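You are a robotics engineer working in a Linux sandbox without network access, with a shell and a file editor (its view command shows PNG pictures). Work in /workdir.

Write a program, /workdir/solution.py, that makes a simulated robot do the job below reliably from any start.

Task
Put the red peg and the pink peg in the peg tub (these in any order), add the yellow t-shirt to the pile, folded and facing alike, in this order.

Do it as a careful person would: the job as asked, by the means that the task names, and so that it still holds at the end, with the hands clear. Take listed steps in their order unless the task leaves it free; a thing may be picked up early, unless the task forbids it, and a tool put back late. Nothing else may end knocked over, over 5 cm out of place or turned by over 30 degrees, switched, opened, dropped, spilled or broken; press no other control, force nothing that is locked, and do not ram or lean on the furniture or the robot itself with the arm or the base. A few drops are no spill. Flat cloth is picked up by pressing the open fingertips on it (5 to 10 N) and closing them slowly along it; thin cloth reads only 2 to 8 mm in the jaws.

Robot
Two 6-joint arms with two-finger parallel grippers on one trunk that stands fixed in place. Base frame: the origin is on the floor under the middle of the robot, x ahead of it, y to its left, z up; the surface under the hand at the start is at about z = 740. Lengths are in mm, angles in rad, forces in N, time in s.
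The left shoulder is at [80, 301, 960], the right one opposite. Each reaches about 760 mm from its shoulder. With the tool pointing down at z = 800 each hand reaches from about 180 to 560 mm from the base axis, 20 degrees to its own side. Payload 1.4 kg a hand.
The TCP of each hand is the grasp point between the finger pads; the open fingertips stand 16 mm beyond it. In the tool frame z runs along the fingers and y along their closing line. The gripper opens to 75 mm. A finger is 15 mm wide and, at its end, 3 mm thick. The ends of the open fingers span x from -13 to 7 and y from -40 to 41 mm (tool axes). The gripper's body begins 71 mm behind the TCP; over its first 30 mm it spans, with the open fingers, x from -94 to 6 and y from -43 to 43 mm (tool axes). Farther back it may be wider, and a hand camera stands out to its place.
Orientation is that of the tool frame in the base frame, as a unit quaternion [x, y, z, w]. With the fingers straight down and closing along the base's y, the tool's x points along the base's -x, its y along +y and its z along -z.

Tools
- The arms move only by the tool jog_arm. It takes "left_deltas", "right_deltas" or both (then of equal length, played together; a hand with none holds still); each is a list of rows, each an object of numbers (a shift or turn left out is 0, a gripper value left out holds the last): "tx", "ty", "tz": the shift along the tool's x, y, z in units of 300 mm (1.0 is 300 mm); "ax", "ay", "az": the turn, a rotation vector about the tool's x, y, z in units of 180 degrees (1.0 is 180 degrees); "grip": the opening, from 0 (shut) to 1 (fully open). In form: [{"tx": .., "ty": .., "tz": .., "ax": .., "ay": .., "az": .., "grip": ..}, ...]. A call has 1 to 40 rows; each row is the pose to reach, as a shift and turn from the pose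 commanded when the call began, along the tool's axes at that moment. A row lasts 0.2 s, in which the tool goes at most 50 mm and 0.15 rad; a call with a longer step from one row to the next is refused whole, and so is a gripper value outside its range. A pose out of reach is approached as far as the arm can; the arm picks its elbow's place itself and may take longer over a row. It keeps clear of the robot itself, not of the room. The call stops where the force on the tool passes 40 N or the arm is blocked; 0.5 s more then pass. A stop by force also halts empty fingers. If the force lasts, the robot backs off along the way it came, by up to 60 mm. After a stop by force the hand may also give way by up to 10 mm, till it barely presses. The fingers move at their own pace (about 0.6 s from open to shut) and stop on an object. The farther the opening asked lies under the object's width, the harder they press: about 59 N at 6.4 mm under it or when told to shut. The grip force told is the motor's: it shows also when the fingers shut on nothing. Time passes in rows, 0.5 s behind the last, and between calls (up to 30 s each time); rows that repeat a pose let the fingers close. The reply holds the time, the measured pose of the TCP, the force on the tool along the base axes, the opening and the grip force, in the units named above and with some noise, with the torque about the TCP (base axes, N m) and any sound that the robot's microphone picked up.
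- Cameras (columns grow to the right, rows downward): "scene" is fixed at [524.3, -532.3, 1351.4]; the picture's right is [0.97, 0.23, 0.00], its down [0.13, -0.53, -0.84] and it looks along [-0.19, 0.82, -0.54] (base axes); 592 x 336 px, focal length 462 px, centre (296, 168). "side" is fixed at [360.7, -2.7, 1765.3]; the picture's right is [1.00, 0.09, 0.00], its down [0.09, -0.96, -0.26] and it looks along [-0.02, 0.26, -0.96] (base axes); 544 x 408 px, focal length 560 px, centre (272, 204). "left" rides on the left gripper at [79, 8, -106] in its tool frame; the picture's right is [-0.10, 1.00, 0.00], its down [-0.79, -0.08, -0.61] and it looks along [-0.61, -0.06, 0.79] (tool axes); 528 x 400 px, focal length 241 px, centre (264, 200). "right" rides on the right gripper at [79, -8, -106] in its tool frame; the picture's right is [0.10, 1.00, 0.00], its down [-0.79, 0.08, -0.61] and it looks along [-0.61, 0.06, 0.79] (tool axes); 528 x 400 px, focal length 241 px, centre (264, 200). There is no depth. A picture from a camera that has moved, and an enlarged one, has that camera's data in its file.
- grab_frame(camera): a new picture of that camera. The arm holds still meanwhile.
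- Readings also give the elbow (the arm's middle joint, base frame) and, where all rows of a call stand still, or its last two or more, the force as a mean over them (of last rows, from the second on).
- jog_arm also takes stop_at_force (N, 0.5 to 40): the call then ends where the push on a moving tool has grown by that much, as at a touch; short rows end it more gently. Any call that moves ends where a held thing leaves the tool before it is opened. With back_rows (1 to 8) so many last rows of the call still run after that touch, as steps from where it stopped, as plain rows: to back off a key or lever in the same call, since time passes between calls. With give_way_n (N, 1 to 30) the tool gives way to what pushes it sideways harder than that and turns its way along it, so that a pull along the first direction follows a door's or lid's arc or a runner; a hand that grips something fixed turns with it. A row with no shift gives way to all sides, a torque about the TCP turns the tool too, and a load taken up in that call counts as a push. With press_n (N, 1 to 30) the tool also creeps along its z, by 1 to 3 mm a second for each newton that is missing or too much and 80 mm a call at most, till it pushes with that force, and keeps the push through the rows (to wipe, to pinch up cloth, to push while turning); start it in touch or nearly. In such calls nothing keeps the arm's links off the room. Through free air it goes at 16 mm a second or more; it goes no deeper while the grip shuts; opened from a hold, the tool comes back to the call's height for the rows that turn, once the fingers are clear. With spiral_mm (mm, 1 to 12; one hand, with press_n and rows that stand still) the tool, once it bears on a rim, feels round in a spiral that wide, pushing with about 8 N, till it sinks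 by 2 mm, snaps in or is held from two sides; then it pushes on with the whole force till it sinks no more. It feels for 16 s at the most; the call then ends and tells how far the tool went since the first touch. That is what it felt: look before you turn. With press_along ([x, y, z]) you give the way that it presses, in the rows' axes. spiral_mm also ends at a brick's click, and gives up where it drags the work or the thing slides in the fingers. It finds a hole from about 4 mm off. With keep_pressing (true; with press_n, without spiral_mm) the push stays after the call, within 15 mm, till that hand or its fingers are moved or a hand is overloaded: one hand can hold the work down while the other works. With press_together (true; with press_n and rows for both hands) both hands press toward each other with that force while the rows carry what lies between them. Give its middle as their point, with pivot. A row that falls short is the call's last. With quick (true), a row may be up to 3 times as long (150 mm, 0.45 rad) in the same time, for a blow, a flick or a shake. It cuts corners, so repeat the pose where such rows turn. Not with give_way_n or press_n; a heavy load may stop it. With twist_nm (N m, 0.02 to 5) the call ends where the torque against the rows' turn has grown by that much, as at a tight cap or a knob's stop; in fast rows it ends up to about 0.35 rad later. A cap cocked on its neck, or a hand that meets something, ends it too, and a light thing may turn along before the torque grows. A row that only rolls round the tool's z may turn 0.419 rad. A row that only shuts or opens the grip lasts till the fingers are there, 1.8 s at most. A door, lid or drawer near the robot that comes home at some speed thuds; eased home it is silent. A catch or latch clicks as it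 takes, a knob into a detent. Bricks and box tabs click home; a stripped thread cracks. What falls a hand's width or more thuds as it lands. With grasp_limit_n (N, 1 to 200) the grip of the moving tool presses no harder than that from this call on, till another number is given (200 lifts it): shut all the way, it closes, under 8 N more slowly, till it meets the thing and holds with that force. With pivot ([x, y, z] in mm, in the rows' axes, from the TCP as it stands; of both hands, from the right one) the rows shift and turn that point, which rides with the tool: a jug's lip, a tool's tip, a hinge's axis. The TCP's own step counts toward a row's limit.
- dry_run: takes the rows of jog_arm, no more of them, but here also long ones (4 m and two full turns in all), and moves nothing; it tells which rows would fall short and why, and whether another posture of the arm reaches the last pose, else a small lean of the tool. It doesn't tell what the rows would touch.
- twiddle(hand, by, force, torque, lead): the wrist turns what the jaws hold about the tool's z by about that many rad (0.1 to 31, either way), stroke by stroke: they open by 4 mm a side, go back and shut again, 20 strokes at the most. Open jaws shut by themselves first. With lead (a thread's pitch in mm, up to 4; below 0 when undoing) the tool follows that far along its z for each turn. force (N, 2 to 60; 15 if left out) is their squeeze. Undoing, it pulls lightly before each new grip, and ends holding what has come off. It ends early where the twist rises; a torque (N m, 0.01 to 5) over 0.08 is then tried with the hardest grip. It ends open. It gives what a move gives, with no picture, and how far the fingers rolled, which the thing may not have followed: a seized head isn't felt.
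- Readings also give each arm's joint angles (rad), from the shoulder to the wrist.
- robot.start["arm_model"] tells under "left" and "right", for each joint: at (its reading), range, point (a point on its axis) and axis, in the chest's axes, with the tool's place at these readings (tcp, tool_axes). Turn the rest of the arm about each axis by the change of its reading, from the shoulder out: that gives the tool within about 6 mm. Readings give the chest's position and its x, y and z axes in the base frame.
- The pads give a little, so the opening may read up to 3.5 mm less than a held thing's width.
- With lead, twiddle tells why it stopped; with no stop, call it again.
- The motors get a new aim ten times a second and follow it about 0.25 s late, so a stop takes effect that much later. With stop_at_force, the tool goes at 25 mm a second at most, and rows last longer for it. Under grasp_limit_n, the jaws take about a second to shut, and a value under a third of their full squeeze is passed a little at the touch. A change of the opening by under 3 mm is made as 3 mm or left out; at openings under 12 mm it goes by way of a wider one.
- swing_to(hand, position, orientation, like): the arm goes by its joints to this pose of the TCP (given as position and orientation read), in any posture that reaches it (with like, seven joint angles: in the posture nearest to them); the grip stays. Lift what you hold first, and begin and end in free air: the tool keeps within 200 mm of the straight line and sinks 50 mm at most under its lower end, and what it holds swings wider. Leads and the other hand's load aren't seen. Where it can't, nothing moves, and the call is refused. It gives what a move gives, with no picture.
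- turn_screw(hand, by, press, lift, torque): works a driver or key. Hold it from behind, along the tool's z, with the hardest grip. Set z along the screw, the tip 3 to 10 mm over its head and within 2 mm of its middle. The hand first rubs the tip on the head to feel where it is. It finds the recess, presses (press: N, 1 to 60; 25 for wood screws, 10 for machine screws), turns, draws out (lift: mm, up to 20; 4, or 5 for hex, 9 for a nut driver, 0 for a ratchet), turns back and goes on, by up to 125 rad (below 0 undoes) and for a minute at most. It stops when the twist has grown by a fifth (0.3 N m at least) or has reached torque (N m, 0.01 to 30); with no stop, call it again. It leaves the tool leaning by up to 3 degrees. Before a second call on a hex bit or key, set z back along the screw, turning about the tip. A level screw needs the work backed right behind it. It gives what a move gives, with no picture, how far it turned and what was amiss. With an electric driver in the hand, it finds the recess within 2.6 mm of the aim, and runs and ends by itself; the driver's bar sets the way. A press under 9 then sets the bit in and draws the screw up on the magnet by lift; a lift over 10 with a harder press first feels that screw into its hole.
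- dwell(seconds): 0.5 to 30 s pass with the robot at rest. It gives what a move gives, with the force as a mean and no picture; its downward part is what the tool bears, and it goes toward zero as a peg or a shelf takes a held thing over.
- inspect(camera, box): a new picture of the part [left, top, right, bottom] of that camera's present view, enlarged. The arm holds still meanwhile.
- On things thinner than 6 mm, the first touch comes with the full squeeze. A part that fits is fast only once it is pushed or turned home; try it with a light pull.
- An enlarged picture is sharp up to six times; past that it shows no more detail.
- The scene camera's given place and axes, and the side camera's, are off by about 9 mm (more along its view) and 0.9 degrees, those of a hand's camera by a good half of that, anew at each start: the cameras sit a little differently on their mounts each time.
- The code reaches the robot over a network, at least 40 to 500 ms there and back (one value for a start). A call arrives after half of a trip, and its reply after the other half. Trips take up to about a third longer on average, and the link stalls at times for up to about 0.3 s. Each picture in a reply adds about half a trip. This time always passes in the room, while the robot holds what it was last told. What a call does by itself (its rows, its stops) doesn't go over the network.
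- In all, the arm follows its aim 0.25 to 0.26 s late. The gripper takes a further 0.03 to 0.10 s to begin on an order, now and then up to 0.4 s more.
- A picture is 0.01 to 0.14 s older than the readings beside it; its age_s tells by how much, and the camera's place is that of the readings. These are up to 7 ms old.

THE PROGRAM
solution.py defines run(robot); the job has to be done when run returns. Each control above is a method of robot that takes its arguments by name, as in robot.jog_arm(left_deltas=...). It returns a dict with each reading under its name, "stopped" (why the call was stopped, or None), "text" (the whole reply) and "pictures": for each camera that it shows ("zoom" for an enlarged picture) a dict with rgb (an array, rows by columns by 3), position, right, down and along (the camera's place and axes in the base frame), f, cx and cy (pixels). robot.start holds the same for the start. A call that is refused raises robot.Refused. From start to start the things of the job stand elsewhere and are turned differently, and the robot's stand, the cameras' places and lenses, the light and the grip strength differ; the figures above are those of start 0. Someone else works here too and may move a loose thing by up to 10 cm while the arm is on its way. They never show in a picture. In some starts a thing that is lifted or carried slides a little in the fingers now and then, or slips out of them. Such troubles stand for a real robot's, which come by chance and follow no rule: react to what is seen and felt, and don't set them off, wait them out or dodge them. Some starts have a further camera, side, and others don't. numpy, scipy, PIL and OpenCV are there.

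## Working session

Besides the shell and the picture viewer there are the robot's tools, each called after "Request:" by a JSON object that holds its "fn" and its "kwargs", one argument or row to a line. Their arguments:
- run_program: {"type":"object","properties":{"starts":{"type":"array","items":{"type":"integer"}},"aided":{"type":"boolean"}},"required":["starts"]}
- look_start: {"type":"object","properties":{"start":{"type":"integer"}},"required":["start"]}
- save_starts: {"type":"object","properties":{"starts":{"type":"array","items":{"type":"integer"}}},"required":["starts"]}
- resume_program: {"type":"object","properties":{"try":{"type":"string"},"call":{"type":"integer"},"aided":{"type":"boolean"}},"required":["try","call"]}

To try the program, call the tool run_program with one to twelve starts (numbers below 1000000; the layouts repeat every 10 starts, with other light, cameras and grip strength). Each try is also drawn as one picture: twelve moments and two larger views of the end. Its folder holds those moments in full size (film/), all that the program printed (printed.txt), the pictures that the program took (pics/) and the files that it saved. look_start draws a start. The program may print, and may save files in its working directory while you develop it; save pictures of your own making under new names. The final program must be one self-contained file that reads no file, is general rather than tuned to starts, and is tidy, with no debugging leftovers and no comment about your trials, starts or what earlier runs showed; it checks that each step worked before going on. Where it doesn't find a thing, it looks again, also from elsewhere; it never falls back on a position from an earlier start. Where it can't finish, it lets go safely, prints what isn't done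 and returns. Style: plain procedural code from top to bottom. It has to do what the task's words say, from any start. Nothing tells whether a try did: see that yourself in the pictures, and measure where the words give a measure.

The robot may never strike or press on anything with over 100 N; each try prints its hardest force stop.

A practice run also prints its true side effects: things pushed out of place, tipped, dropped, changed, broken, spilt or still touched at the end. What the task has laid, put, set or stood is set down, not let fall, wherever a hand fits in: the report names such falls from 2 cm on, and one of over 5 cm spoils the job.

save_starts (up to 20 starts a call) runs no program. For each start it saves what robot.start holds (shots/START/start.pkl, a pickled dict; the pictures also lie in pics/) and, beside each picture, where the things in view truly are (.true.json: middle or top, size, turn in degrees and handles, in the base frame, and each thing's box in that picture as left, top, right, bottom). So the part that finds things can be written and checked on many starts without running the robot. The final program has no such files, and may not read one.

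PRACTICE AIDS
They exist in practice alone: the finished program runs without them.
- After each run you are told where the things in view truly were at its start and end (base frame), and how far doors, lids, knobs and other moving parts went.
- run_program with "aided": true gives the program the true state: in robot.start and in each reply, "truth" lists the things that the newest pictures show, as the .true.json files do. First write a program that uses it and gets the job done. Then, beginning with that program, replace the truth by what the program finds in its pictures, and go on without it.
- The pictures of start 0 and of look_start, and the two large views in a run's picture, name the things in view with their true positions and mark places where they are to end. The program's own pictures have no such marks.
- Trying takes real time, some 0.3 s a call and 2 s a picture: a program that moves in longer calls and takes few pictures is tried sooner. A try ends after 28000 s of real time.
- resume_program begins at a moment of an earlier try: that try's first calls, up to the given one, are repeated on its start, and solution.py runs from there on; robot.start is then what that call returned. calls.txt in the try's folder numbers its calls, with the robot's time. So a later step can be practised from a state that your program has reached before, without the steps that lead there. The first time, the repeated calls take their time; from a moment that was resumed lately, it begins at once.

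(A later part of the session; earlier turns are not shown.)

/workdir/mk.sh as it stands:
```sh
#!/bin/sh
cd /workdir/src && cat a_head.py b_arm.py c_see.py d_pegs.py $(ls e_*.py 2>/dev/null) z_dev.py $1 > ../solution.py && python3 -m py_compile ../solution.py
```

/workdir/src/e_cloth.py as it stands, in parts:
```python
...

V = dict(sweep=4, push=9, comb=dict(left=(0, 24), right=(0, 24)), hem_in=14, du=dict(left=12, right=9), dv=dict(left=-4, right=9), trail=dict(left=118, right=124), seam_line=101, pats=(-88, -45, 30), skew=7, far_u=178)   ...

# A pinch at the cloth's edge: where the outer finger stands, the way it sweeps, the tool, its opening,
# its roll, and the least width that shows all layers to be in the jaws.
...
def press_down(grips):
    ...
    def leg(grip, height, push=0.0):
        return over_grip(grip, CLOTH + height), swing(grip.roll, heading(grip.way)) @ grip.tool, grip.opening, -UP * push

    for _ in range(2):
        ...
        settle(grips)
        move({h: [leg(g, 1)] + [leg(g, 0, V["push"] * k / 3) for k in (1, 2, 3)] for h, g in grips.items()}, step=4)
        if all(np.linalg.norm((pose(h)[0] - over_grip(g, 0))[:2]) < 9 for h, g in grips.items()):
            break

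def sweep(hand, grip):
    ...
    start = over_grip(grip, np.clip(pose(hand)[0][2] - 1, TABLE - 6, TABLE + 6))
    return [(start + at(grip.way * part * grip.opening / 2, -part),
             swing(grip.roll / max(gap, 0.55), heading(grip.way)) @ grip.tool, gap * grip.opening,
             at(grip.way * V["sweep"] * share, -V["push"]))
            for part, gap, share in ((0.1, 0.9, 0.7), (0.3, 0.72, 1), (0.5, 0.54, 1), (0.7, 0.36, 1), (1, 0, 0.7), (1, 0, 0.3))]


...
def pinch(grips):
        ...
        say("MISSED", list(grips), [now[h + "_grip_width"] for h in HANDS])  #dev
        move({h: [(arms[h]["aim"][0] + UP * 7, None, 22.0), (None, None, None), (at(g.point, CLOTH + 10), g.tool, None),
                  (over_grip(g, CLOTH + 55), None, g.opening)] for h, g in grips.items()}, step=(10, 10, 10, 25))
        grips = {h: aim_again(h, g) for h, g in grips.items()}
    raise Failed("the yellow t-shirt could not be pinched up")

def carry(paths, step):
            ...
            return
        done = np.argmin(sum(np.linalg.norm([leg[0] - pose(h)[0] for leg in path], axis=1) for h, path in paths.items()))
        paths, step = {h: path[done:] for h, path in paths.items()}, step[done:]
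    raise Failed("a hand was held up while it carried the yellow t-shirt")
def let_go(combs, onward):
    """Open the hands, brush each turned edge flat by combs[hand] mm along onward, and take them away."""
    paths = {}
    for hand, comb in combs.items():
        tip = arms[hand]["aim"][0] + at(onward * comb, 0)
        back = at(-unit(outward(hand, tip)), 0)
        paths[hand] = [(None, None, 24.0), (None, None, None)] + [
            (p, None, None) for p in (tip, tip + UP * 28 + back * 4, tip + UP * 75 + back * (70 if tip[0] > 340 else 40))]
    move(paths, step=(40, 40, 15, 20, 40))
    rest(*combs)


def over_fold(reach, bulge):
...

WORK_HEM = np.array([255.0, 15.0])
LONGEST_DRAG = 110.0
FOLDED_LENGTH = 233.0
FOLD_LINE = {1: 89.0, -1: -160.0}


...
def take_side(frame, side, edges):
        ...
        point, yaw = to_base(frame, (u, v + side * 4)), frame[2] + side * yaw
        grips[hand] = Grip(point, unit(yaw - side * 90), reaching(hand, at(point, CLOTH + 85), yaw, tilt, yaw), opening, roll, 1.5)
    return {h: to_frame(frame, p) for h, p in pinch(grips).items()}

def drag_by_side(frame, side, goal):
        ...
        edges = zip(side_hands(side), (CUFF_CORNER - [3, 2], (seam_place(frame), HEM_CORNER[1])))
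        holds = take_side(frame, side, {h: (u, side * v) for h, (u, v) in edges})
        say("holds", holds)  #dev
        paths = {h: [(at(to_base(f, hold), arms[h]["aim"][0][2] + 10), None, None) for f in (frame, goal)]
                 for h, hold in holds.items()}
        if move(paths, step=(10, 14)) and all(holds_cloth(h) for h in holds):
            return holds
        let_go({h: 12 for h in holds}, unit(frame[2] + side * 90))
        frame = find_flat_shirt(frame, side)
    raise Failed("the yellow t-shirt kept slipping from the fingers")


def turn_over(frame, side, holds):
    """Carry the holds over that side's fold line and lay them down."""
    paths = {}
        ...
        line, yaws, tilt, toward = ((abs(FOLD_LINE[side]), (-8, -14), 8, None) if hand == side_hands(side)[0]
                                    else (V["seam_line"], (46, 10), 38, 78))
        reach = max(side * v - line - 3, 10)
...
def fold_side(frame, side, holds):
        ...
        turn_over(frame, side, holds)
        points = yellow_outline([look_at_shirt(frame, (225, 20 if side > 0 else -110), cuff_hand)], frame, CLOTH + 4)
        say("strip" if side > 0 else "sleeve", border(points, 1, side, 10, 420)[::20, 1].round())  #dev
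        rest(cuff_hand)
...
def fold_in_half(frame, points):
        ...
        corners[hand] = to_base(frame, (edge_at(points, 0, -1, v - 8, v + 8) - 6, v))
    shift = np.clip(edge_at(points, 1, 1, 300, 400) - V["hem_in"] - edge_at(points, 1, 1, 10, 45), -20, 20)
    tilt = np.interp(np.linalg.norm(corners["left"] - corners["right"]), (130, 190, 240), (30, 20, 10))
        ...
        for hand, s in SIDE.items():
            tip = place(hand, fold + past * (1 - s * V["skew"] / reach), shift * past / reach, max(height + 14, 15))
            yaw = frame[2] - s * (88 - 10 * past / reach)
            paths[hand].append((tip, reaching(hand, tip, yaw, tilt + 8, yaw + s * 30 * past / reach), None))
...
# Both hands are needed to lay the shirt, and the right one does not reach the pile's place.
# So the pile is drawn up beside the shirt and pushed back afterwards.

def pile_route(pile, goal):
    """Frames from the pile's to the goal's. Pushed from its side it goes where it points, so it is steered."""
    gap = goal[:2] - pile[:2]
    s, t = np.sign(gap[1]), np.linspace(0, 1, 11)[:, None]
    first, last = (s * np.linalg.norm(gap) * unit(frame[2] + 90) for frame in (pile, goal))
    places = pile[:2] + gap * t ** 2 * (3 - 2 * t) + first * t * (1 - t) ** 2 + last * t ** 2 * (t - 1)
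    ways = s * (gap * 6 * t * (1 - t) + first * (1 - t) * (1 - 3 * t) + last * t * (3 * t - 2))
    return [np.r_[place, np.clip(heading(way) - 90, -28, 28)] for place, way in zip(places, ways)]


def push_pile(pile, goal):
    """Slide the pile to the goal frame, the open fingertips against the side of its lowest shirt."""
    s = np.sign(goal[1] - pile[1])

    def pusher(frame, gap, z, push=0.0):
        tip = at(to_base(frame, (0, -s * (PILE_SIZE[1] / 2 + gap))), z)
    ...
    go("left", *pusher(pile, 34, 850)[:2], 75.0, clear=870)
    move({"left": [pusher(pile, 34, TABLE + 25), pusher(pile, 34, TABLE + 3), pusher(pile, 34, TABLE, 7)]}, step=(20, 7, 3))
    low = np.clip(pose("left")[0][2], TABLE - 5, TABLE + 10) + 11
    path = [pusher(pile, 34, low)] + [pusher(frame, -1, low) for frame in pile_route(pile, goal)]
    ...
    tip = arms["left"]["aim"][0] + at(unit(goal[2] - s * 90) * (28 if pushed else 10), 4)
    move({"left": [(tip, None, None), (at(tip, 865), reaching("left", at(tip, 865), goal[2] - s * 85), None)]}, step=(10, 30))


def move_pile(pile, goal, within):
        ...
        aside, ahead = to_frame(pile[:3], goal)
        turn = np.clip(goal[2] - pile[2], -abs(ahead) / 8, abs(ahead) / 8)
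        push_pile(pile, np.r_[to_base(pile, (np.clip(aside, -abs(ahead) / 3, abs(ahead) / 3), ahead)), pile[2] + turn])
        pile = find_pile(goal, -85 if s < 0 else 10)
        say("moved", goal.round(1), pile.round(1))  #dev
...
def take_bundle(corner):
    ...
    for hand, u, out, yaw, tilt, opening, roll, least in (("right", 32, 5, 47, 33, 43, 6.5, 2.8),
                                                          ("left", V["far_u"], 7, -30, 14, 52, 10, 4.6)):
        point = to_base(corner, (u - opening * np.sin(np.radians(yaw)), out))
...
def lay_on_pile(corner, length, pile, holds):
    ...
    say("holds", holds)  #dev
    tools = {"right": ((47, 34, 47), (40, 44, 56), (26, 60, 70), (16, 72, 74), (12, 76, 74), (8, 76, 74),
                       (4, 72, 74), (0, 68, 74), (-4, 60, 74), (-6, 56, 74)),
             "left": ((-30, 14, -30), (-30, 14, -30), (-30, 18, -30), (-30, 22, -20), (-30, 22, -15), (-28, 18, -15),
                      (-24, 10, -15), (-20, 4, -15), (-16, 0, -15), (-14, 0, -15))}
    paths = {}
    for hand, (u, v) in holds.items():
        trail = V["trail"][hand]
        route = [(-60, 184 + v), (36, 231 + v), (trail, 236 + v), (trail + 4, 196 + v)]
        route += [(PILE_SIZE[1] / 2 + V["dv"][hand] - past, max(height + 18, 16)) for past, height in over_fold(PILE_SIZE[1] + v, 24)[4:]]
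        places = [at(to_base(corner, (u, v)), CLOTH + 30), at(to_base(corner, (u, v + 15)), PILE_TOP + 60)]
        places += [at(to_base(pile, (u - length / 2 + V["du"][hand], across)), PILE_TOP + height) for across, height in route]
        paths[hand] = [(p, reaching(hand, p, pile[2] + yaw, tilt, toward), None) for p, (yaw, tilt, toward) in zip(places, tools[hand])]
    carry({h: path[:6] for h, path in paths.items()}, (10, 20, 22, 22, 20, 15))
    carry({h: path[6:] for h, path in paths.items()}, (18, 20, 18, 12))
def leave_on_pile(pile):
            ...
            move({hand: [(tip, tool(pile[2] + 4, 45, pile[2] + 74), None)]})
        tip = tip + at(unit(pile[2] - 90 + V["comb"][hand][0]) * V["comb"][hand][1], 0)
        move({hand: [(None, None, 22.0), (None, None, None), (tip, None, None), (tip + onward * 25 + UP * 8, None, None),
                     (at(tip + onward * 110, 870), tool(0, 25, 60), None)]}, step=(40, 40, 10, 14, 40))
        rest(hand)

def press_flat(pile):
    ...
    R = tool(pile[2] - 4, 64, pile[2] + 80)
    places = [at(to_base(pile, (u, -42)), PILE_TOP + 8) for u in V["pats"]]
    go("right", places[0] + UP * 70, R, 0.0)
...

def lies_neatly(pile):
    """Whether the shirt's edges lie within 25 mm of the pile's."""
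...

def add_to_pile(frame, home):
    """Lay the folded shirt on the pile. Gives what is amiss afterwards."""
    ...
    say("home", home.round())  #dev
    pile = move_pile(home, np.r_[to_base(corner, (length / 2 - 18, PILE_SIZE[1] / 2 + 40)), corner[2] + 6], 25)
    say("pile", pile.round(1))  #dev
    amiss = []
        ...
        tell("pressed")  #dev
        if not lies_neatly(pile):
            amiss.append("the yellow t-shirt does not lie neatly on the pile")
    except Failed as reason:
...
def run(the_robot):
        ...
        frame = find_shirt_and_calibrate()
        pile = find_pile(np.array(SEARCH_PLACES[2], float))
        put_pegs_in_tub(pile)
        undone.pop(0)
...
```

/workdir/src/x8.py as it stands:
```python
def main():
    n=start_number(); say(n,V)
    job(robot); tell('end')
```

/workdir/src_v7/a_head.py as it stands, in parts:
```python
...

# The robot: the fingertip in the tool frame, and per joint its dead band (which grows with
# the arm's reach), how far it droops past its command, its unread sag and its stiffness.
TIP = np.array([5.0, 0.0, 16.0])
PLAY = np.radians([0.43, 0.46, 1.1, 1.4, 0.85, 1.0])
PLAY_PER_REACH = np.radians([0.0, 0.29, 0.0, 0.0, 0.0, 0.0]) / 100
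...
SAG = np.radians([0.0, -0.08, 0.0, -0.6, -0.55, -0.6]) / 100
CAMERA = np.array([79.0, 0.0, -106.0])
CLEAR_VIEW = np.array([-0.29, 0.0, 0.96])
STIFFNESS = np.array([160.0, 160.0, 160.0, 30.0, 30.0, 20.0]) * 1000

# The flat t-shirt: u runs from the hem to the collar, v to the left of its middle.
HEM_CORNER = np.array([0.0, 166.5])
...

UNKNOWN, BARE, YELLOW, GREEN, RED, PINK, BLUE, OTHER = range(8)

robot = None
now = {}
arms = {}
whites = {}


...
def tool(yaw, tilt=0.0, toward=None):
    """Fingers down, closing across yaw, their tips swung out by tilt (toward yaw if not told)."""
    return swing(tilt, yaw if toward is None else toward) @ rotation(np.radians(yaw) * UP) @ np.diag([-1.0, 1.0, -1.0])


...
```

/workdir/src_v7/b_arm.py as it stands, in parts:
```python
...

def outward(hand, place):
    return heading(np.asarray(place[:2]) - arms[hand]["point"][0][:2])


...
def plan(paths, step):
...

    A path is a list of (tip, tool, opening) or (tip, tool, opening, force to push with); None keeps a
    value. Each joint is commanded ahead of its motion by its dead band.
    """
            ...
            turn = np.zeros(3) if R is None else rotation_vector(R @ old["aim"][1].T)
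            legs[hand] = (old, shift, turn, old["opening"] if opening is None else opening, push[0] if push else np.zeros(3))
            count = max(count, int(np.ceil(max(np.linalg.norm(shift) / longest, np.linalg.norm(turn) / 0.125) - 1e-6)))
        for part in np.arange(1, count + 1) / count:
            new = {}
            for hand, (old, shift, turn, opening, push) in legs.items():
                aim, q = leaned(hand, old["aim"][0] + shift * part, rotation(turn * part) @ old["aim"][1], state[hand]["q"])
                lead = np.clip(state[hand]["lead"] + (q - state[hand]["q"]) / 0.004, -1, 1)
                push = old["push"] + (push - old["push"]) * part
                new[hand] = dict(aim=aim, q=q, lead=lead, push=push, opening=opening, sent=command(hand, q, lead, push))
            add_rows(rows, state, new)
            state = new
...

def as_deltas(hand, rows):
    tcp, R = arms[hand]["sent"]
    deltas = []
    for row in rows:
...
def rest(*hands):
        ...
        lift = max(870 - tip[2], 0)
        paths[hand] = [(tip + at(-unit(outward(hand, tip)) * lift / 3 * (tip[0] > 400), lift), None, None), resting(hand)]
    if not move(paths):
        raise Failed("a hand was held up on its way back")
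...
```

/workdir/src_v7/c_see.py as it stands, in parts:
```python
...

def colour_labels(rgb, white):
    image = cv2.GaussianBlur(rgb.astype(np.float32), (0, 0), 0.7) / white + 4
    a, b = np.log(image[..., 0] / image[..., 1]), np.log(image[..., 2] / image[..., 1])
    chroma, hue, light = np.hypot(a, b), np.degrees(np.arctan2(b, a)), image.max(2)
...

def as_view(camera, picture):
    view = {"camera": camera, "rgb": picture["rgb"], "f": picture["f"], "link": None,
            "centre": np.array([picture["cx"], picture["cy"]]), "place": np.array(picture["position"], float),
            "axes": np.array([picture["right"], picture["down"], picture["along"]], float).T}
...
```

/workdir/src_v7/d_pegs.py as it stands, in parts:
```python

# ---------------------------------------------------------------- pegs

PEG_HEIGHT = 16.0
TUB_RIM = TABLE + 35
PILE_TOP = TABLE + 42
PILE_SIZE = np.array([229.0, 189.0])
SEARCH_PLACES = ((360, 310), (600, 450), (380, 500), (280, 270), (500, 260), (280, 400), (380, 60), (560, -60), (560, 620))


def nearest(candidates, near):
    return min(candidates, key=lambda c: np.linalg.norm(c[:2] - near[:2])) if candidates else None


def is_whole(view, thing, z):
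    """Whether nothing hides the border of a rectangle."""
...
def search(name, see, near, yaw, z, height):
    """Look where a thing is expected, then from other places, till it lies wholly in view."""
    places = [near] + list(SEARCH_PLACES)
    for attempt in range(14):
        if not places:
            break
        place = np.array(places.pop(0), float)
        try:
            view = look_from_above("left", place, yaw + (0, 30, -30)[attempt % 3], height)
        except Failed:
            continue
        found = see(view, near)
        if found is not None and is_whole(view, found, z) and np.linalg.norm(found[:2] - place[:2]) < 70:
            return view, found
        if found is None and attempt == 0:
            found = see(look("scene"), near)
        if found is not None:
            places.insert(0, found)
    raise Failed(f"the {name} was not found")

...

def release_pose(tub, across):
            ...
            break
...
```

```bash
cd /workdir && python3 - <<'E'
def edit(p,pairs):
    s=open(p).read()
    for a,b in pairs:
        assert s.count(a)==1,(p,a,s.count(a))
        s=s.replace(a,b)
    open(p,'w').write(s)

edit('src/a_head.py',[
('''    return swing(tilt, yaw if toward is None else toward) @ rotation(np.radians(yaw) * UP) @ np.diag([-1.0, 1.0, -1.0])
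''','''    upright = rotation(np.radians(yaw) * UP) @ np.diag([-1.0, 1.0, -1.0])
    return swing(tilt, yaw if toward is None else toward) @ upright
'''),
('''# The robot: the fingertip in the tool frame, and per joint its dead band (which grows with
# the arm's reach), how far it droops past its command, its unread sag and its stiffness.
TIP = np.array([5.0, 0.0, 16.0])
PLAY''','''# In the tool frame: the fingertips, the hand's camera, and the way it sees clear past the fingers.
TIP = np.array([5.0, 0.0, 16.0])
CAMERA = np.array([79.0, 0.0, -106.0])
CLEAR_VIEW = np.array([-0.29, 0.0, 0.96])

# Per joint: its dead band (which grows with the arm's reach), how far it droops past its
# command, its unread sag for each mm of lever, and its stiffness in N mm per rad.
PLAY'''),
('''CAMERA = np.array([79.0, 0.0, -106.0])
CLEAR_VIEW = np.array([-0.29, 0.0, 0.96])
STIFFNESS''','STIFFNESS'),
('''# The flat t-shirt: u runs''','''# The flat t-shirt: u runs'''),
('''UNKNOWN, BARE, YELLOW, GREEN, RED, PINK, BLUE, OTHER = range(8)

robot = None
now = {}
arms = {}
whites = {}
''','''PEG_HEIGHT = 16.0
TUB_RIM = TABLE + 35
PILE_TOP = TABLE + 42
PILE_SIZE = np.array([229.0, 189.0])

UNKNOWN, BARE, YELLOW, GREEN, RED, PINK, BLUE, OTHER = range(8)

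robot = None
now = {}  # the newest readings
arms = {}  # per hand: its arm's model and correction, and what it was last told
whites = {}  # per camera: the colour of the bare table
'''),
])

edit('src/b_arm.py',[
('''    A path is a list of (tip, tool, opening) or (tip, tool, opening, force to push with); None keeps a
    value.''','''    A path is a list of (tip, tool, opening) or (tip, tool, opening, force to push with); None keeps a
    value.'''),
('''            legs[hand] = (old, shift, turn, old["opening"] if opening is None else opening, push[0] if push else np.zeros(3))
            count = max(count, int(np.ceil(max(np.linalg.norm(shift) / longest, np.linalg.norm(turn) / 0.125) - 1e-6)))
''','''            opening = old["opening"] if opening is None else opening
            legs[hand] = (old, shift, turn, opening, push[0] if push else np.zeros(3))
            needed = max(np.linalg.norm(shift) / longest, np.linalg.norm(turn) / 0.125)
            count = max(count, int(np.ceil(needed - 1e-6)))
'''),
('''                aim, q = leaned(hand, old["aim"][0] + shift * part, rotation(turn * part) @ old["aim"][1], state[hand]["q"])
                lead = np.clip(state[hand]["lead"] + (q - state[hand]["q"]) / 0.004, -1, 1)
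                push = old["push"] + (push - old["push"]) * part
                new[hand] = dict(aim=aim, q=q, lead=lead, push=push, opening=opening, sent=command(hand, q, lead, push))
''','''                last, (tip, R) = state[hand], old["aim"]
                aim, q = leaned(hand, tip + shift * part, rotation(turn * part) @ R, last["q"])
                lead = np.clip(last["lead"] + (q - last["q"]) / 0.004, -1, 1)
                push = old["push"] + (push - old["push"]) * part
                sent = command(hand, q, lead, push)
                new[hand] = dict(aim=aim, q=q, lead=lead, push=push, opening=opening, sent=sent)
'''),
('''        paths[hand] = [(tip + at(-unit(outward(hand, tip)) * lift / 3 * (tip[0] > 400), lift), None, None), resting(hand)]
''','''        back = lift / 3 if tip[0] > 400 else 0
        paths[hand] = [(tip + at(-unit(outward(hand, tip)) * back, lift), None, None), resting(hand)]
'''),
('''def outward(hand, place):
''','''def outward(hand, place):
    """The heading from the hand's shoulder to a place."""
'''),
('''def as_deltas(hand, rows):
''','''def as_deltas(hand, rows):
    """The rows in the form that jog_arm takes."""
'''),
])

edit('src/c_see.py',[
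('''def colour_labels(rgb, white):
''','''def colour_labels(rgb, white):
    """A label for each pixel, by its hue and chroma against the table's colour."""
'''),
('''def as_view(camera, picture):
''','''def as_view(camera, picture):
    """A picture with its labels. A hand's camera is kept in its tool frame, so that it can be corrected later."""
'''),
])

edit('src/d_pegs.py',[
('''# ---------------------------------------------------------------- pegs

PEG_HEIGHT = 16.0
TUB_RIM = TABLE + 35
PILE_TOP = TABLE + 42
PILE_SIZE = np.array([229.0, 189.0])
SEARCH_PLACES = ((360, 310), (600, 450), (380, 500), (280, 270), (500, 260), (280, 400), (380, 60), (560, -60), (560, 620))


def nearest(candidates, near):
    return min(candidates, key=lambda c: np.linalg.norm(c[:2] - near[:2])) if candidates else None
''','''# ---------------------------------------------------------------- finding the pegs, the tub and the pile

# A raster over all that the left hand reaches, from in front of its shoulder outward.
SEARCH_PLACES = [(x, y) for y in (320, 500, 140, -40) for x in (340, 570)]


def nearest(candidates, near):
    """The candidate nearest to a place, the first if no place is given, or None."""
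    return min(candidates, key=lambda c: 0 if near is None else np.linalg.norm(c[:2] - near[:2]), default=None)
'''),
('''    """Look where a thing is expected, then from other places, till it lies wholly in view."""
    places = [near] + list(SEARCH_PLACES)
    for attempt in range(14):
        if not places:
            break
        place = np.array(places.pop(0), float)
        try:
            view = look_from_above("left", place, yaw + (0, 30, -30)[attempt % 3], height)
        except Failed:
            continue
        found = see(view, near)
        if found is not None and is_whole(view, found, z) and np.linalg.norm(found[:2] - place[:2]) < 70:
            return view, found
        if found is None and attempt == 0:
            found = see(look("scene"), near)
        if found is not None:
            places.insert(0, found)
    raise''','''    """Look where a thing was last seen (near, or None), then from other places, till it lies wholly in view."""
    found, places = near, list(SEARCH_PLACES)
    for attempt in range(16):
        if found is None and attempt < 2:
            found = see(look("scene"), near)
        if found is None and not places:
            break
        place = np.array(places.pop(0) if found is None else found[:2], float)
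        say("search", name, attempt, place.round())  #dev
        try:
            view = look_from_above("left", place, yaw + (0, 30, -30)[attempt % 3], height)
        except Failed:
            found = None
            continue
        found = see(view, near)
        if found is not None and is_whole(view, found, z) and np.linalg.norm(found[:2] - place) < 70:
            return view, found
    raise'''),
('''def release_pose(tub, across):
    """The pose for letting go of a peg in the tub: as low as the fingers fit in over its near wall."""
''','''# ---------------------------------------------------------------- the pegs

def release_pose(tub, across):
    """The tip, yaw and pitch for letting go of a peg in the tub: as low as the fingers fit in over its near wall."""
'''),
('''        if again is not None and np.all(np.abs(to_frame(peg, again)) < (22, 7)) and abs(wrap(again[2] - peg[2], 180)) < 14:
            break
''','''        if (again is not None and np.all(np.abs(to_frame(peg, again)) < (22, 7))
                and abs(wrap(again[2] - peg[2], 180)) < 14):
            break
'''),
('''    pegs = {"red peg": (RED, 16), "pink peg": (PINK, -2)}
    view, tub = find_tub(np.array(SEARCH_PLACES[1], float))
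    for name, (colour, across) in pegs.items():
        peg = np.array(SEARCH_PLACES[0], float)
''','''    """Lay the pegs side by side in the tub, each so many mm beyond its middle line."""
    pegs = {"red peg": (RED, 16), "pink peg": (PINK, -2)}
    view, tub = find_tub(None)
    for name, (colour, across) in pegs.items():
        peg = None
'''),
])

edit('src/e_cloth.py',[
('''V = dict(sweep=4, push=9, comb=dict(left=(0, 24), right=(0, 24)), hem_in=14, du=dict(left=12, right=9), dv=dict(left=-4, right=9), trail=dict(left=118, right=124), seam_line=101, pats=(-88, -45, 30), skew=7, far_u=178)  #dev

''','''# The forces in N with which the fingertips bear down on the cloth and sweep it together.
PINCH_PUSH = 9.0
SWEEP_PUSH = 4.0

'''),
('''        return over_grip(grip, CLOTH + height), swing(grip.roll, heading(grip.way)) @ grip.tool, grip.opening, -UP * push
''','''        R = swing(grip.roll, heading(grip.way)) @ grip.tool
        return over_grip(grip, CLOTH + height), R, grip.opening, -UP * push
'''),
('''        move({h: [leg(g, 1)] + [leg(g, 0, V["push"] * k / 3) for k in (1, 2, 3)] for h, g in grips.items()}, step=4)
''','''        move({h: [leg(g, 1)] + [leg(g, 0, PINCH_PUSH * k / 3) for k in (1, 2, 3)] for h, g in grips.items()}, step=4)
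'''),
('''    return [(start + at(grip.way * part * grip.opening / 2, -part),
             swing(grip.roll / max(gap, 0.55), heading(grip.way)) @ grip.tool, gap * grip.opening,
             at(grip.way * V["sweep"] * share, -V["push"]))
            for part, gap, share in ((0.1, 0.9, 0.7), (0.3, 0.72, 1), (0.5, 0.54, 1), (0.7, 0.36, 1), (1, 0, 0.7), (1, 0, 0.3))]
''','''    stages = ((0.1, 0.9, 0.7), (0.3, 0.72, 1), (0.5, 0.54, 1), (0.7, 0.36, 1), (1, 0, 0.7), (1, 0, 0.3))
    return [(start + at(grip.way * part * grip.opening / 2, -part),
             swing(grip.roll / max(gap, 0.55), heading(grip.way)) @ grip.tool, gap * grip.opening,
             at(grip.way * SWEEP_PUSH * share, -PINCH_PUSH)) for part, gap, share in stages]
'''),
('''        move({h: [(arms[h]["aim"][0] + UP * 7, None, 22.0), (None, None, None), (at(g.point, CLOTH + 10), g.tool, None),
                  (over_grip(g, CLOTH + 55), None, g.opening)] for h, g in grips.items()}, step=(10, 10, 10, 25))
''','''        move({h: [(arms[h]["aim"][0] + UP * 7, None, 22.0), (None, None, None),
                  (at(g.point, CLOTH + 10), g.tool, None), (over_grip(g, CLOTH + 55), None, g.opening)]
              for h, g in grips.items()}, step=(10, 10, 10, 25))
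'''),
('''        done = np.argmin(sum(np.linalg.norm([leg[0] - pose(h)[0] for leg in path], axis=1) for h, path in paths.items()))
''','''        done = np.argmin(sum(np.linalg.norm([leg[0] - pose(h)[0] for leg in paths[h]], axis=1) for h in paths))
'''),
('''        paths[hand] = [(None, None, 24.0), (None, None, None)] + [
            (p, None, None) for p in (tip, tip + UP * 28 + back * 4, tip + UP * 75 + back * (70 if tip[0] > 340 else 40))]
''','''        places = (tip, tip + UP * 28 + back * 4, tip + UP * 75 + back * (70 if tip[0] > 340 else 40))
        paths[hand] = [(None, None, 24.0), (None, None, None)] + [(p, None, None) for p in places]
'''),
('''WORK_HEM = np.array([255.0, 15.0])
LONGEST_DRAG = 110.0
FOLDED_LENGTH = 233.0
FOLD_LINE = {1: 89.0, -1: -160.0}
''','''# Where both hands reach all of the shirt: the middle of its hem, and how far it is drawn toward there at most.
WORK_HEM = np.array([255.0, 15.0])
LONGEST_DRAG = 110.0

# The fold lines, as v: for the cuff on either side (1 is left), and for the left side seam.
FOLD_LINE = {1: 89.0, -1: -160.0}
SEAM_LINE = 101.0

# The half fold: its length, how far inside the left edge the hem is laid, and how far the hem is skewed.
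FOLDED_LENGTH = 233.0
HEM_INSET = 14.0
HEM_SKEW = 7.0
'''),
('''        grips[hand] = Grip(point, unit(yaw - side * 90), reaching(hand, at(point, CLOTH + 85), yaw, tilt, yaw), opening, roll, 1.5)
''','''        R = reaching(hand, at(point, CLOTH + 85), yaw, tilt, yaw)
        grips[hand] = Grip(point, unit(yaw - side * 90), R, opening, roll, 1.5)
'''),
('''        holds = take_side(frame, side, {h: (u, side * v) for h, (u, v) in edges})
        say("holds", holds)  #dev
        paths = {h: [(at(to_base(f, hold), arms[h]["aim"][0][2] + 10), None, None) for f in (frame, goal)]
                 for h, hold in holds.items()}
        if move(paths, step=(10, 14)) and all(holds_cloth(h) for h in holds):
            return holds
        let_go({h: 12 for h in holds}, unit(frame[2] + side * 90))
        frame = find_flat_shirt(frame, side)
    raise Failed("the yellow t-shirt kept slipping from the fingers")
''','''        try:
            holds = take_side(frame, side, {h: (u, side * v) for h, (u, v) in edges})
            say("holds", holds)  #dev
            paths = {h: [(at(to_base(f, hold), arms[h]["aim"][0][2] + 10), None, None) for f in (frame, goal)]
                     for h, hold in holds.items()}
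            if move(paths, step=(10, 14)) and all(holds_cloth(h) for h in holds):
                return holds
        except Failed as reason:
            print("Looking again:", reason)
        let_go({h: 12 for h in HANDS}, unit(frame[2] + side * 90))
        frame = find_flat_shirt(frame, side)
    raise Failed("the yellow t-shirt could not be held by its side")
'''),
('''else (V["seam_line"], (46, 10), 38, 78))''','''else (SEAM_LINE, (46, 10), 38, 78))'''),
('''        points = yellow_outline([look_at_shirt(frame, (225, 20 if side > 0 else -110), cuff_hand)], frame, CLOTH + 4)
''','''        view = look_at_shirt(frame, (225, 20 if side > 0 else -110), cuff_hand)
        points = yellow_outline([view], frame, CLOTH + 4)
'''),
('''- V["hem_in"] -''','''- HEM_INSET -'''),
('''            tip = place(hand, fold + past * (1 - s * V["skew"] / reach), shift * past / reach, max(height + 14, 15))
''','''            tip = place(hand, fold + past * (1 - s * HEM_SKEW / reach), shift * past / reach, max(height + 14, 15))
'''),
('''# So the pile is drawn up beside the shirt and pushed back afterwards.

''','''# So the pile is drawn up beside the shirt and pushed back afterwards.

# Per hand, in the pile's frame: how far left it goes while the shirt's right side trails onto the pile,
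# and what is added along and across the pile to the place of its hold, for the cloth's sag.
TRAIL = {"left": 120.0, "right": 127.0}
ALLOWANCE = {"left": (14.0, -2.0), "right": (11.0, 13.0)}

# Per hand: its yaw, its tilt and the tilt's heading at each place of the way over the pile.
LAYING_TOOLS = {
    "left": ((-30, 14, -30), (-30, 14, -30), (-30, 18, -30), (-30, 22, -20), (-30, 22, -15),
             (-28, 18, -15), (-24, 10, -15), (-20, 4, -15), (-16, 0, -15), (-14, 0, -15)),
    "right": ((47, 34, 47), (40, 44, 56), (26, 60, 70), (16, 72, 74), (12, 76, 74),
              (8, 76, 74), (4, 72, 74), (0, 68, 74), (-4, 60, 74), (-6, 56, 74)),
}


'''),
('''    move({"left": [pusher(pile, 34, TABLE + 25), pusher(pile, 34, TABLE + 3), pusher(pile, 34, TABLE, 7)]}, step=(20, 7, 3))
''','''    down = [pusher(pile, 34, TABLE + 25), pusher(pile, 34, TABLE + 3), pusher(pile, 34, TABLE, 7)]
    move({"left": down}, step=(20, 7, 3))
'''),
('''    move({"left": [(tip, None, None), (at(tip, 865), reaching("left", at(tip, 865), goal[2] - s * 85), None)]}, step=(10, 30))
''','''    above = at(tip, 865)
    move({"left": [(tip, None, None), (above, reaching("left", above, goal[2] - s * 85), None)]}, step=(10, 30))
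'''),
('''        turn = np.clip(goal[2] - pile[2], -abs(ahead) / 8, abs(ahead) / 8)
        push_pile(pile, np.r_[to_base(pile, (np.clip(aside, -abs(ahead) / 3, abs(ahead) / 3), ahead)), pile[2] + turn])
''','''        aside = np.clip(aside, -abs(ahead) / 3, abs(ahead) / 3)
        turn = np.clip(goal[2] - pile[2], -abs(ahead) / 8, abs(ahead) / 8)
        push_pile(pile, np.r_[to_base(pile, (aside, ahead)), pile[2] + turn])
'''),
('''("left", V["far_u"], 7''','''("left", 174, 7'''),
('''    tools = {"right": ((47, 34, 47), (40, 44, 56), (26, 60, 70), (16, 72, 74), (12, 76, 74), (8, 76, 74),
                       (4, 72, 74), (0, 68, 74), (-4, 60, 74), (-6, 56, 74)),
             "left": ((-30, 14, -30), (-30, 14, -30), (-30, 18, -30), (-30, 22, -20), (-30, 22, -15), (-28, 18, -15),
                      (-24, 10, -15), (-20, 4, -15), (-16, 0, -15), (-14, 0, -15))}
    paths = {}
    for hand, (u, v) in holds.items():
        trail = V["trail"][hand]
        route = [(-60, 184 + v), (36, 231 + v), (trail, 236 + v), (trail + 4, 196 + v)]
        route += [(PILE_SIZE[1] / 2 + V["dv"][hand] - past, max(height + 18, 16)) for past, height in over_fold(PILE_SIZE[1] + v, 24)[4:]]
        places = [at(to_base(corner, (u, v)), CLOTH + 30), at(to_base(corner, (u, v + 15)), PILE_TOP + 60)]
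        places += [at(to_base(pile, (u - length / 2 + V["du"][hand], across)), PILE_TOP + height) for across, height in route]
        paths[hand] = [(p, reaching(hand, p, pile[2] + yaw, tilt, toward), None) for p, (yaw, tilt, toward) in zip(places, tools[hand])]
''','''    paths = {}
    for hand, (u, v) in holds.items():
        along, fold = np.array([u - length / 2, PILE_SIZE[1] / 2]) + ALLOWANCE[hand]
        route = [(-60, 184 + v), (36, 231 + v), (TRAIL[hand], 236 + v), (TRAIL[hand] + 4, 196 + v)]
        route += [(fold - past, max(height + 18, 16)) for past, height in over_fold(PILE_SIZE[1] + v, 24)[4:]]
        places = [at(to_base(corner, (u, v)), CLOTH + 30), at(to_base(corner, (u, v + 15)), PILE_TOP + 60)]
        places += [at(to_base(pile, (along, across)), PILE_TOP + height) for across, height in route]
        paths[hand] = [(p, reaching(hand, p, pile[2] + yaw, tilt, toward), None)
                       for p, (yaw, tilt, toward) in zip(places, LAYING_TOOLS[hand])]
'''),
('''        tip = tip + at(unit(pile[2] - 90 + V["comb"][hand][0]) * V["comb"][hand][1], 0)
        move({hand: [(None, None, 22.0), (None, None, None), (tip, None, None), (tip + onward * 25 + UP * 8, None, None),
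                     (at(tip + onward * 110, 870), tool(0, 25, 60), None)]}, step=(40, 40, 10, 14, 40))
''','''        path = [(None, None, 22.0), (None, None, None), (tip + onward * 24, None, None),
                (tip + onward * 49 + UP * 8, None, None), (at(tip + onward * 134, 870), tool(0, 25, 60), None)]
        move({hand: path}, step=(40, 40, 10, 14, 40))
'''),
('''for u in V["pats"]]''','''for u in (-88, -45, 30)]'''),
('''    pile = move_pile(home, np.r_[to_base(corner, (length / 2 - 18, PILE_SIZE[1] / 2 + 40)), corner[2] + 6], 25)
''','''    beside = np.r_[to_base(corner, (length / 2 - 18, PILE_SIZE[1] / 2 + 40)), corner[2] + 6]
    pile = move_pile(home, beside, 25)
'''),
('''        pile = find_pile(np.array(SEARCH_PLACES[2], float))
''','''        pile = find_pile(None)
'''),
])
open('src/x8.py','w').write('''def main():
    n=start_number(); say(n)
    job(robot); tell('end')
''')
open('mkfinal.sh','w').write('''#!/bin/sh
cd /workdir/src && cat a_head.py b_arm.py c_see.py d_pegs.py e_cloth.py | grep -v '#dev' | python3 -c "import sys; sys.stdout.write(sys.stdin.read().rstrip()+chr(10))" > ${1:-../solution.py}
''')
E
chmod +x mkfinal.sh; ./mkfinal.sh /workdir/v/final.py; awk 'length>120{print FILENAME":"FNR": "length}' v/final.py; python3 -m pyflakes v/final.py 2>&1 | head; python3 -m pycodestyle --max-line-length=120 v/final.py 2>&1 | head; wc -l v/final.py; grep -n 'V\[' v/final.py
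cat > t12.py <<'E'
import sys,pickle,glob,json,numpy as np
sys.path.insert(0,'v'); import final as S
np.set_printoptions(suppress=True,linewidth=200)
for n in range(20):
    st=pickle.load(open(f'shots/{n}/start.pkl','rb')); S.whites.clear(); T={}
    for f in glob.glob(f'shots/{n}/pics/*.true.json'):
        for t in json.load(open(f))['things']: T[t['name']]=np.array(t['centre'][:2])
    v=S.as_view('scene',st['pictures']['scene'])
    o=[]
    for name,f in(('red peg',S.see_peg(v,S.RED,None)),('pink peg',S.see_peg(v,S.PINK,None)),('peg tub',S.see_tub(v,None)),('folded blue t-shirt',S.see_pile(v,None))):
        o.append(None if f is None else (f[:2]-T[name]).round().tolist())
    print(n,o)
E
python3 t12.py
```

```text
python3.13: No module named pyflakes
python3.13: No module named pycodestyle
1315 v/final.py
0 [[19.0, 9.0], None, None, [21.0, 11.0]]
1 [None, [-20.0, -12.0], [-19.0, -32.0], [-16.0, -17.0]]
2 [None, [-10.0, 13.0], None, [-4.0, 8.0]]
3 [None, [8.0, 3.0], [13.0, -10.0], [10.0, -5.0]]
4 [[20.0, -12.0], [13.0, -14.0], [14.0, -30.0], [16.0, -21.0]]
5 [[5.0, -16.0], [1.0, -14.0], [-2.0, -36.0], [3.0, -25.0]]
6 [[107.0, -9.0], [6.0, 8.0], [13.0, -6.0], [11.0, 6.0]]
7 [[-2.0, -4.0], [-0.0, -6.0], [-21.0, -4.0], [-11.0, -9.0]]
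8 [[6.0, -7.0], [7.0, -8.0], [8.0, 3.0], None]
9 [[-6.0, 7.0], [-8.0, 7.0], [-41.0, 8.0], [-20.0, 6.0]]
10 [[5.0, 4.0], [7.0, 2.0], [6.0, 15.0], None]
11 [[147.0, -31.0], [1.0, 18.0], [1.0, -3.0], [9.0, 12.0]]
12 [[-4.0, -9.0], [-4.0, -5.0], [-8.0, -23.0], [-6.0, -15.0]]
13 [[-7.0, -5.0], [-8.0, -8.0], [-9.0, -32.0], [-5.0, -17.0]]
14 [[1.0, 4.0], [-1.0, 3.0], [-4.0, 8.0], [-2.0, 3.0]]
15 [None, [13.0, -13.0], [16.0, -47.0], [18.0, -20.0]]
16 [[-5.0, -13.0], [-5.0, -15.0], [-3.0, -8.0], None]
17 [[-0.0, 18.0], [-1.0, 16.0], [4.0, 17.0], [4.0, 16.0]]
18 [[-14.0, 11.0], [-14.0, 8.0], [-13.0, 20.0], None]
19 [[8.0, -4.0], [8.0, -3.0], [-4.0, 13.0], [2.0, -0.0]]
```

```bash
cd /workdir && python3 - <<'E'
p='src/e_cloth.py'; s=open(p).read()
a=s.index('def lies_neatly(pile):'); b=s.index('def add_to_pile')
s=s[:a]+'''def misfit_on_pile(pile):
    """How far the shirt's edges lie from the pile's at most."""
    view = look_from_above("left", pile, pile[2] - 85, 1020)
    points = np.argwhere(top_view(view, pile[:3], (-200, 200, -200, 200), PILE_TOP + 14) == YELLOW) - 199.5
    if len(points) < 10000:
        raise Failed("it is not seen there")
    edges = np.percentile(points, (0.3, 99.7), axis=0) - np.outer((-0.5, 0.5), PILE_SIZE)
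    say("placed", edges.T.round().ravel())  #dev
    return np.abs(edges).max()


'''+s[b:]
s=s.replace('''        if not lies_neatly(pile):
''','''        misfit = misfit_on_pile(pile)
        print(f"The yellow t-shirt's edges are seen within {misfit:.0f} mm of the pile's.")
        if misfit > 25:
''')
open(p,'w').write(s)
open('mkfinal.sh','w').write('''#!/bin/sh
cd /workdir/src && cat a_head.py b_arm.py c_see.py d_pegs.py e_cloth.py | grep -v '#dev' | python3 -c "
import sys,re
s=re.sub(r'\\\\n+(# -{20})',r'\\\\n\\\\n\\\\n\\\\1',sys.stdin.read().rstrip())
sys.stdout.write(s+chr(10))" > ${1:-../solution.py}
''')
E
./mkfinal.sh && python3 -m py_compile solution.py && grep -n -B3 -A2 -- "# ------" solution.py | cut -c1-110 | head -80; python3 - <<'E'
import ast,builtins,re
src=open('/workdir/solution.py').read(); t=ast.parse(src)
top=set()
for n in t.body:
    if isinstance(n,(ast.FunctionDef,ast.ClassDef)): top.add(n.name)
    elif isinstance(n,ast.Assign): top|={x.id for tg in n.targets for x in ast.walk(tg) if isinstance(x,ast.Name)}
    elif isinstance(n,(ast.Import,ast.ImportFrom)): top|={(a.asname or a.name) for a in n.names}
used={n.id for n in ast.walk(t) if isinstance(n,ast.Name) and isinstance(n.ctx,ast.Load)}
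print('unused',top-used)
for f in t.body:
    if isinstance(f,ast.FunctionDef):
        loc={n.id for n in ast.walk(f) if isinstance(n,ast.Name) and isinstance(n.ctx,ast.Store)}|{a.arg for a in ast.walk(f) if isinstance(a,ast.arg)}|{n.name for n in ast.walk(f) if isinstance(n,(ast.FunctionDef,ast.ExceptHandler)) and n.name}
        ld={n.id for n in ast.walk(f) if isinstance(n,ast.Name) and isinstance(n.ctx,ast.Load)}
        if ld-loc-top-set(dir(builtins)): print('undefined',f.name,ld-loc-top-set(dir(builtins)))
        if loc-ld-{'_',f.name,'robot'}: print('unused local',f.name,loc-ld-{'_',f.name})
print(re.findall(r'open\(|pickle|truth|#dev',src), max(map(len,src.split('\n'))))
E
```

```text
54-    """A step did not work, or cannot be done."""
55-
56-
57:# ---------------------------------------------------------------- geometry
58-
59-def unit(angle):
--
123-    return start + x * spread
124-
125-
126:# ---------------------------------------------------------------- arms
127-
128-def set_up_arms():
--
394-        realign(hand)
395-
396-
397:# ---------------------------------------------------------------- pictures
398-
399-def camera_pose(view, fix=None):
--
546-    return pixels[np.linspace(0, len(pixels) - 1, min(most, len(pixels))).astype(int)]
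547-
548-
549:# ---------------------------------------------------------------- finding the shirt, calibration
550-
551-def search_shirt(views):
--
664-    raise Failed("the flat yellow t-shirt was not found")
665-
666-
667:# ---------------------------------------------------------------- finding the pegs, the tub and the pile
668-
669-# A raster over all that the left hand reaches, from in front of its shoulder outward.
--
737-    return search("pile", see_pile, near, yaw, PILE_TOP, 1010)[1]
738-
739-
740:# ---------------------------------------------------------------- the pegs
741-
742-def release_pose(tub, across):
--
846-            raise Failed(f"the {name} is not in the tub")
847-
848-
849:# ---------------------------------------------------------------- handling cloth
850-
851-# The forces in N with which the fingertips bear down on the cloth and sweep it together.
--
986-    return np.median(border(points, axis, sign, first, last)[:, 1])
987-
988-
989:# ---------------------------------------------------------------- folding
990-# The shirt lies back up, its hem toward the robot. The right sleeve is turned in, the left side is folded
991-# over, and the hem is laid on the shoulders. The right side goes under as the shirt is laid on the pile.
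--
1139-    return corner, length
1140-
1141-
1142:# ---------------------------------------------------------------- the pile
1143-# Both hands are needed to lay the shirt, and the right one does not reach the pile's place.
1144-# So the pile is drawn up beside the shirt and pushed back afterwards.
--
1287-    return amiss
1288-
1289-
1290:# ---------------------------------------------------------------- the job
1291-
1292-def let_go_safely():
unused {'run'}
[] 120
```

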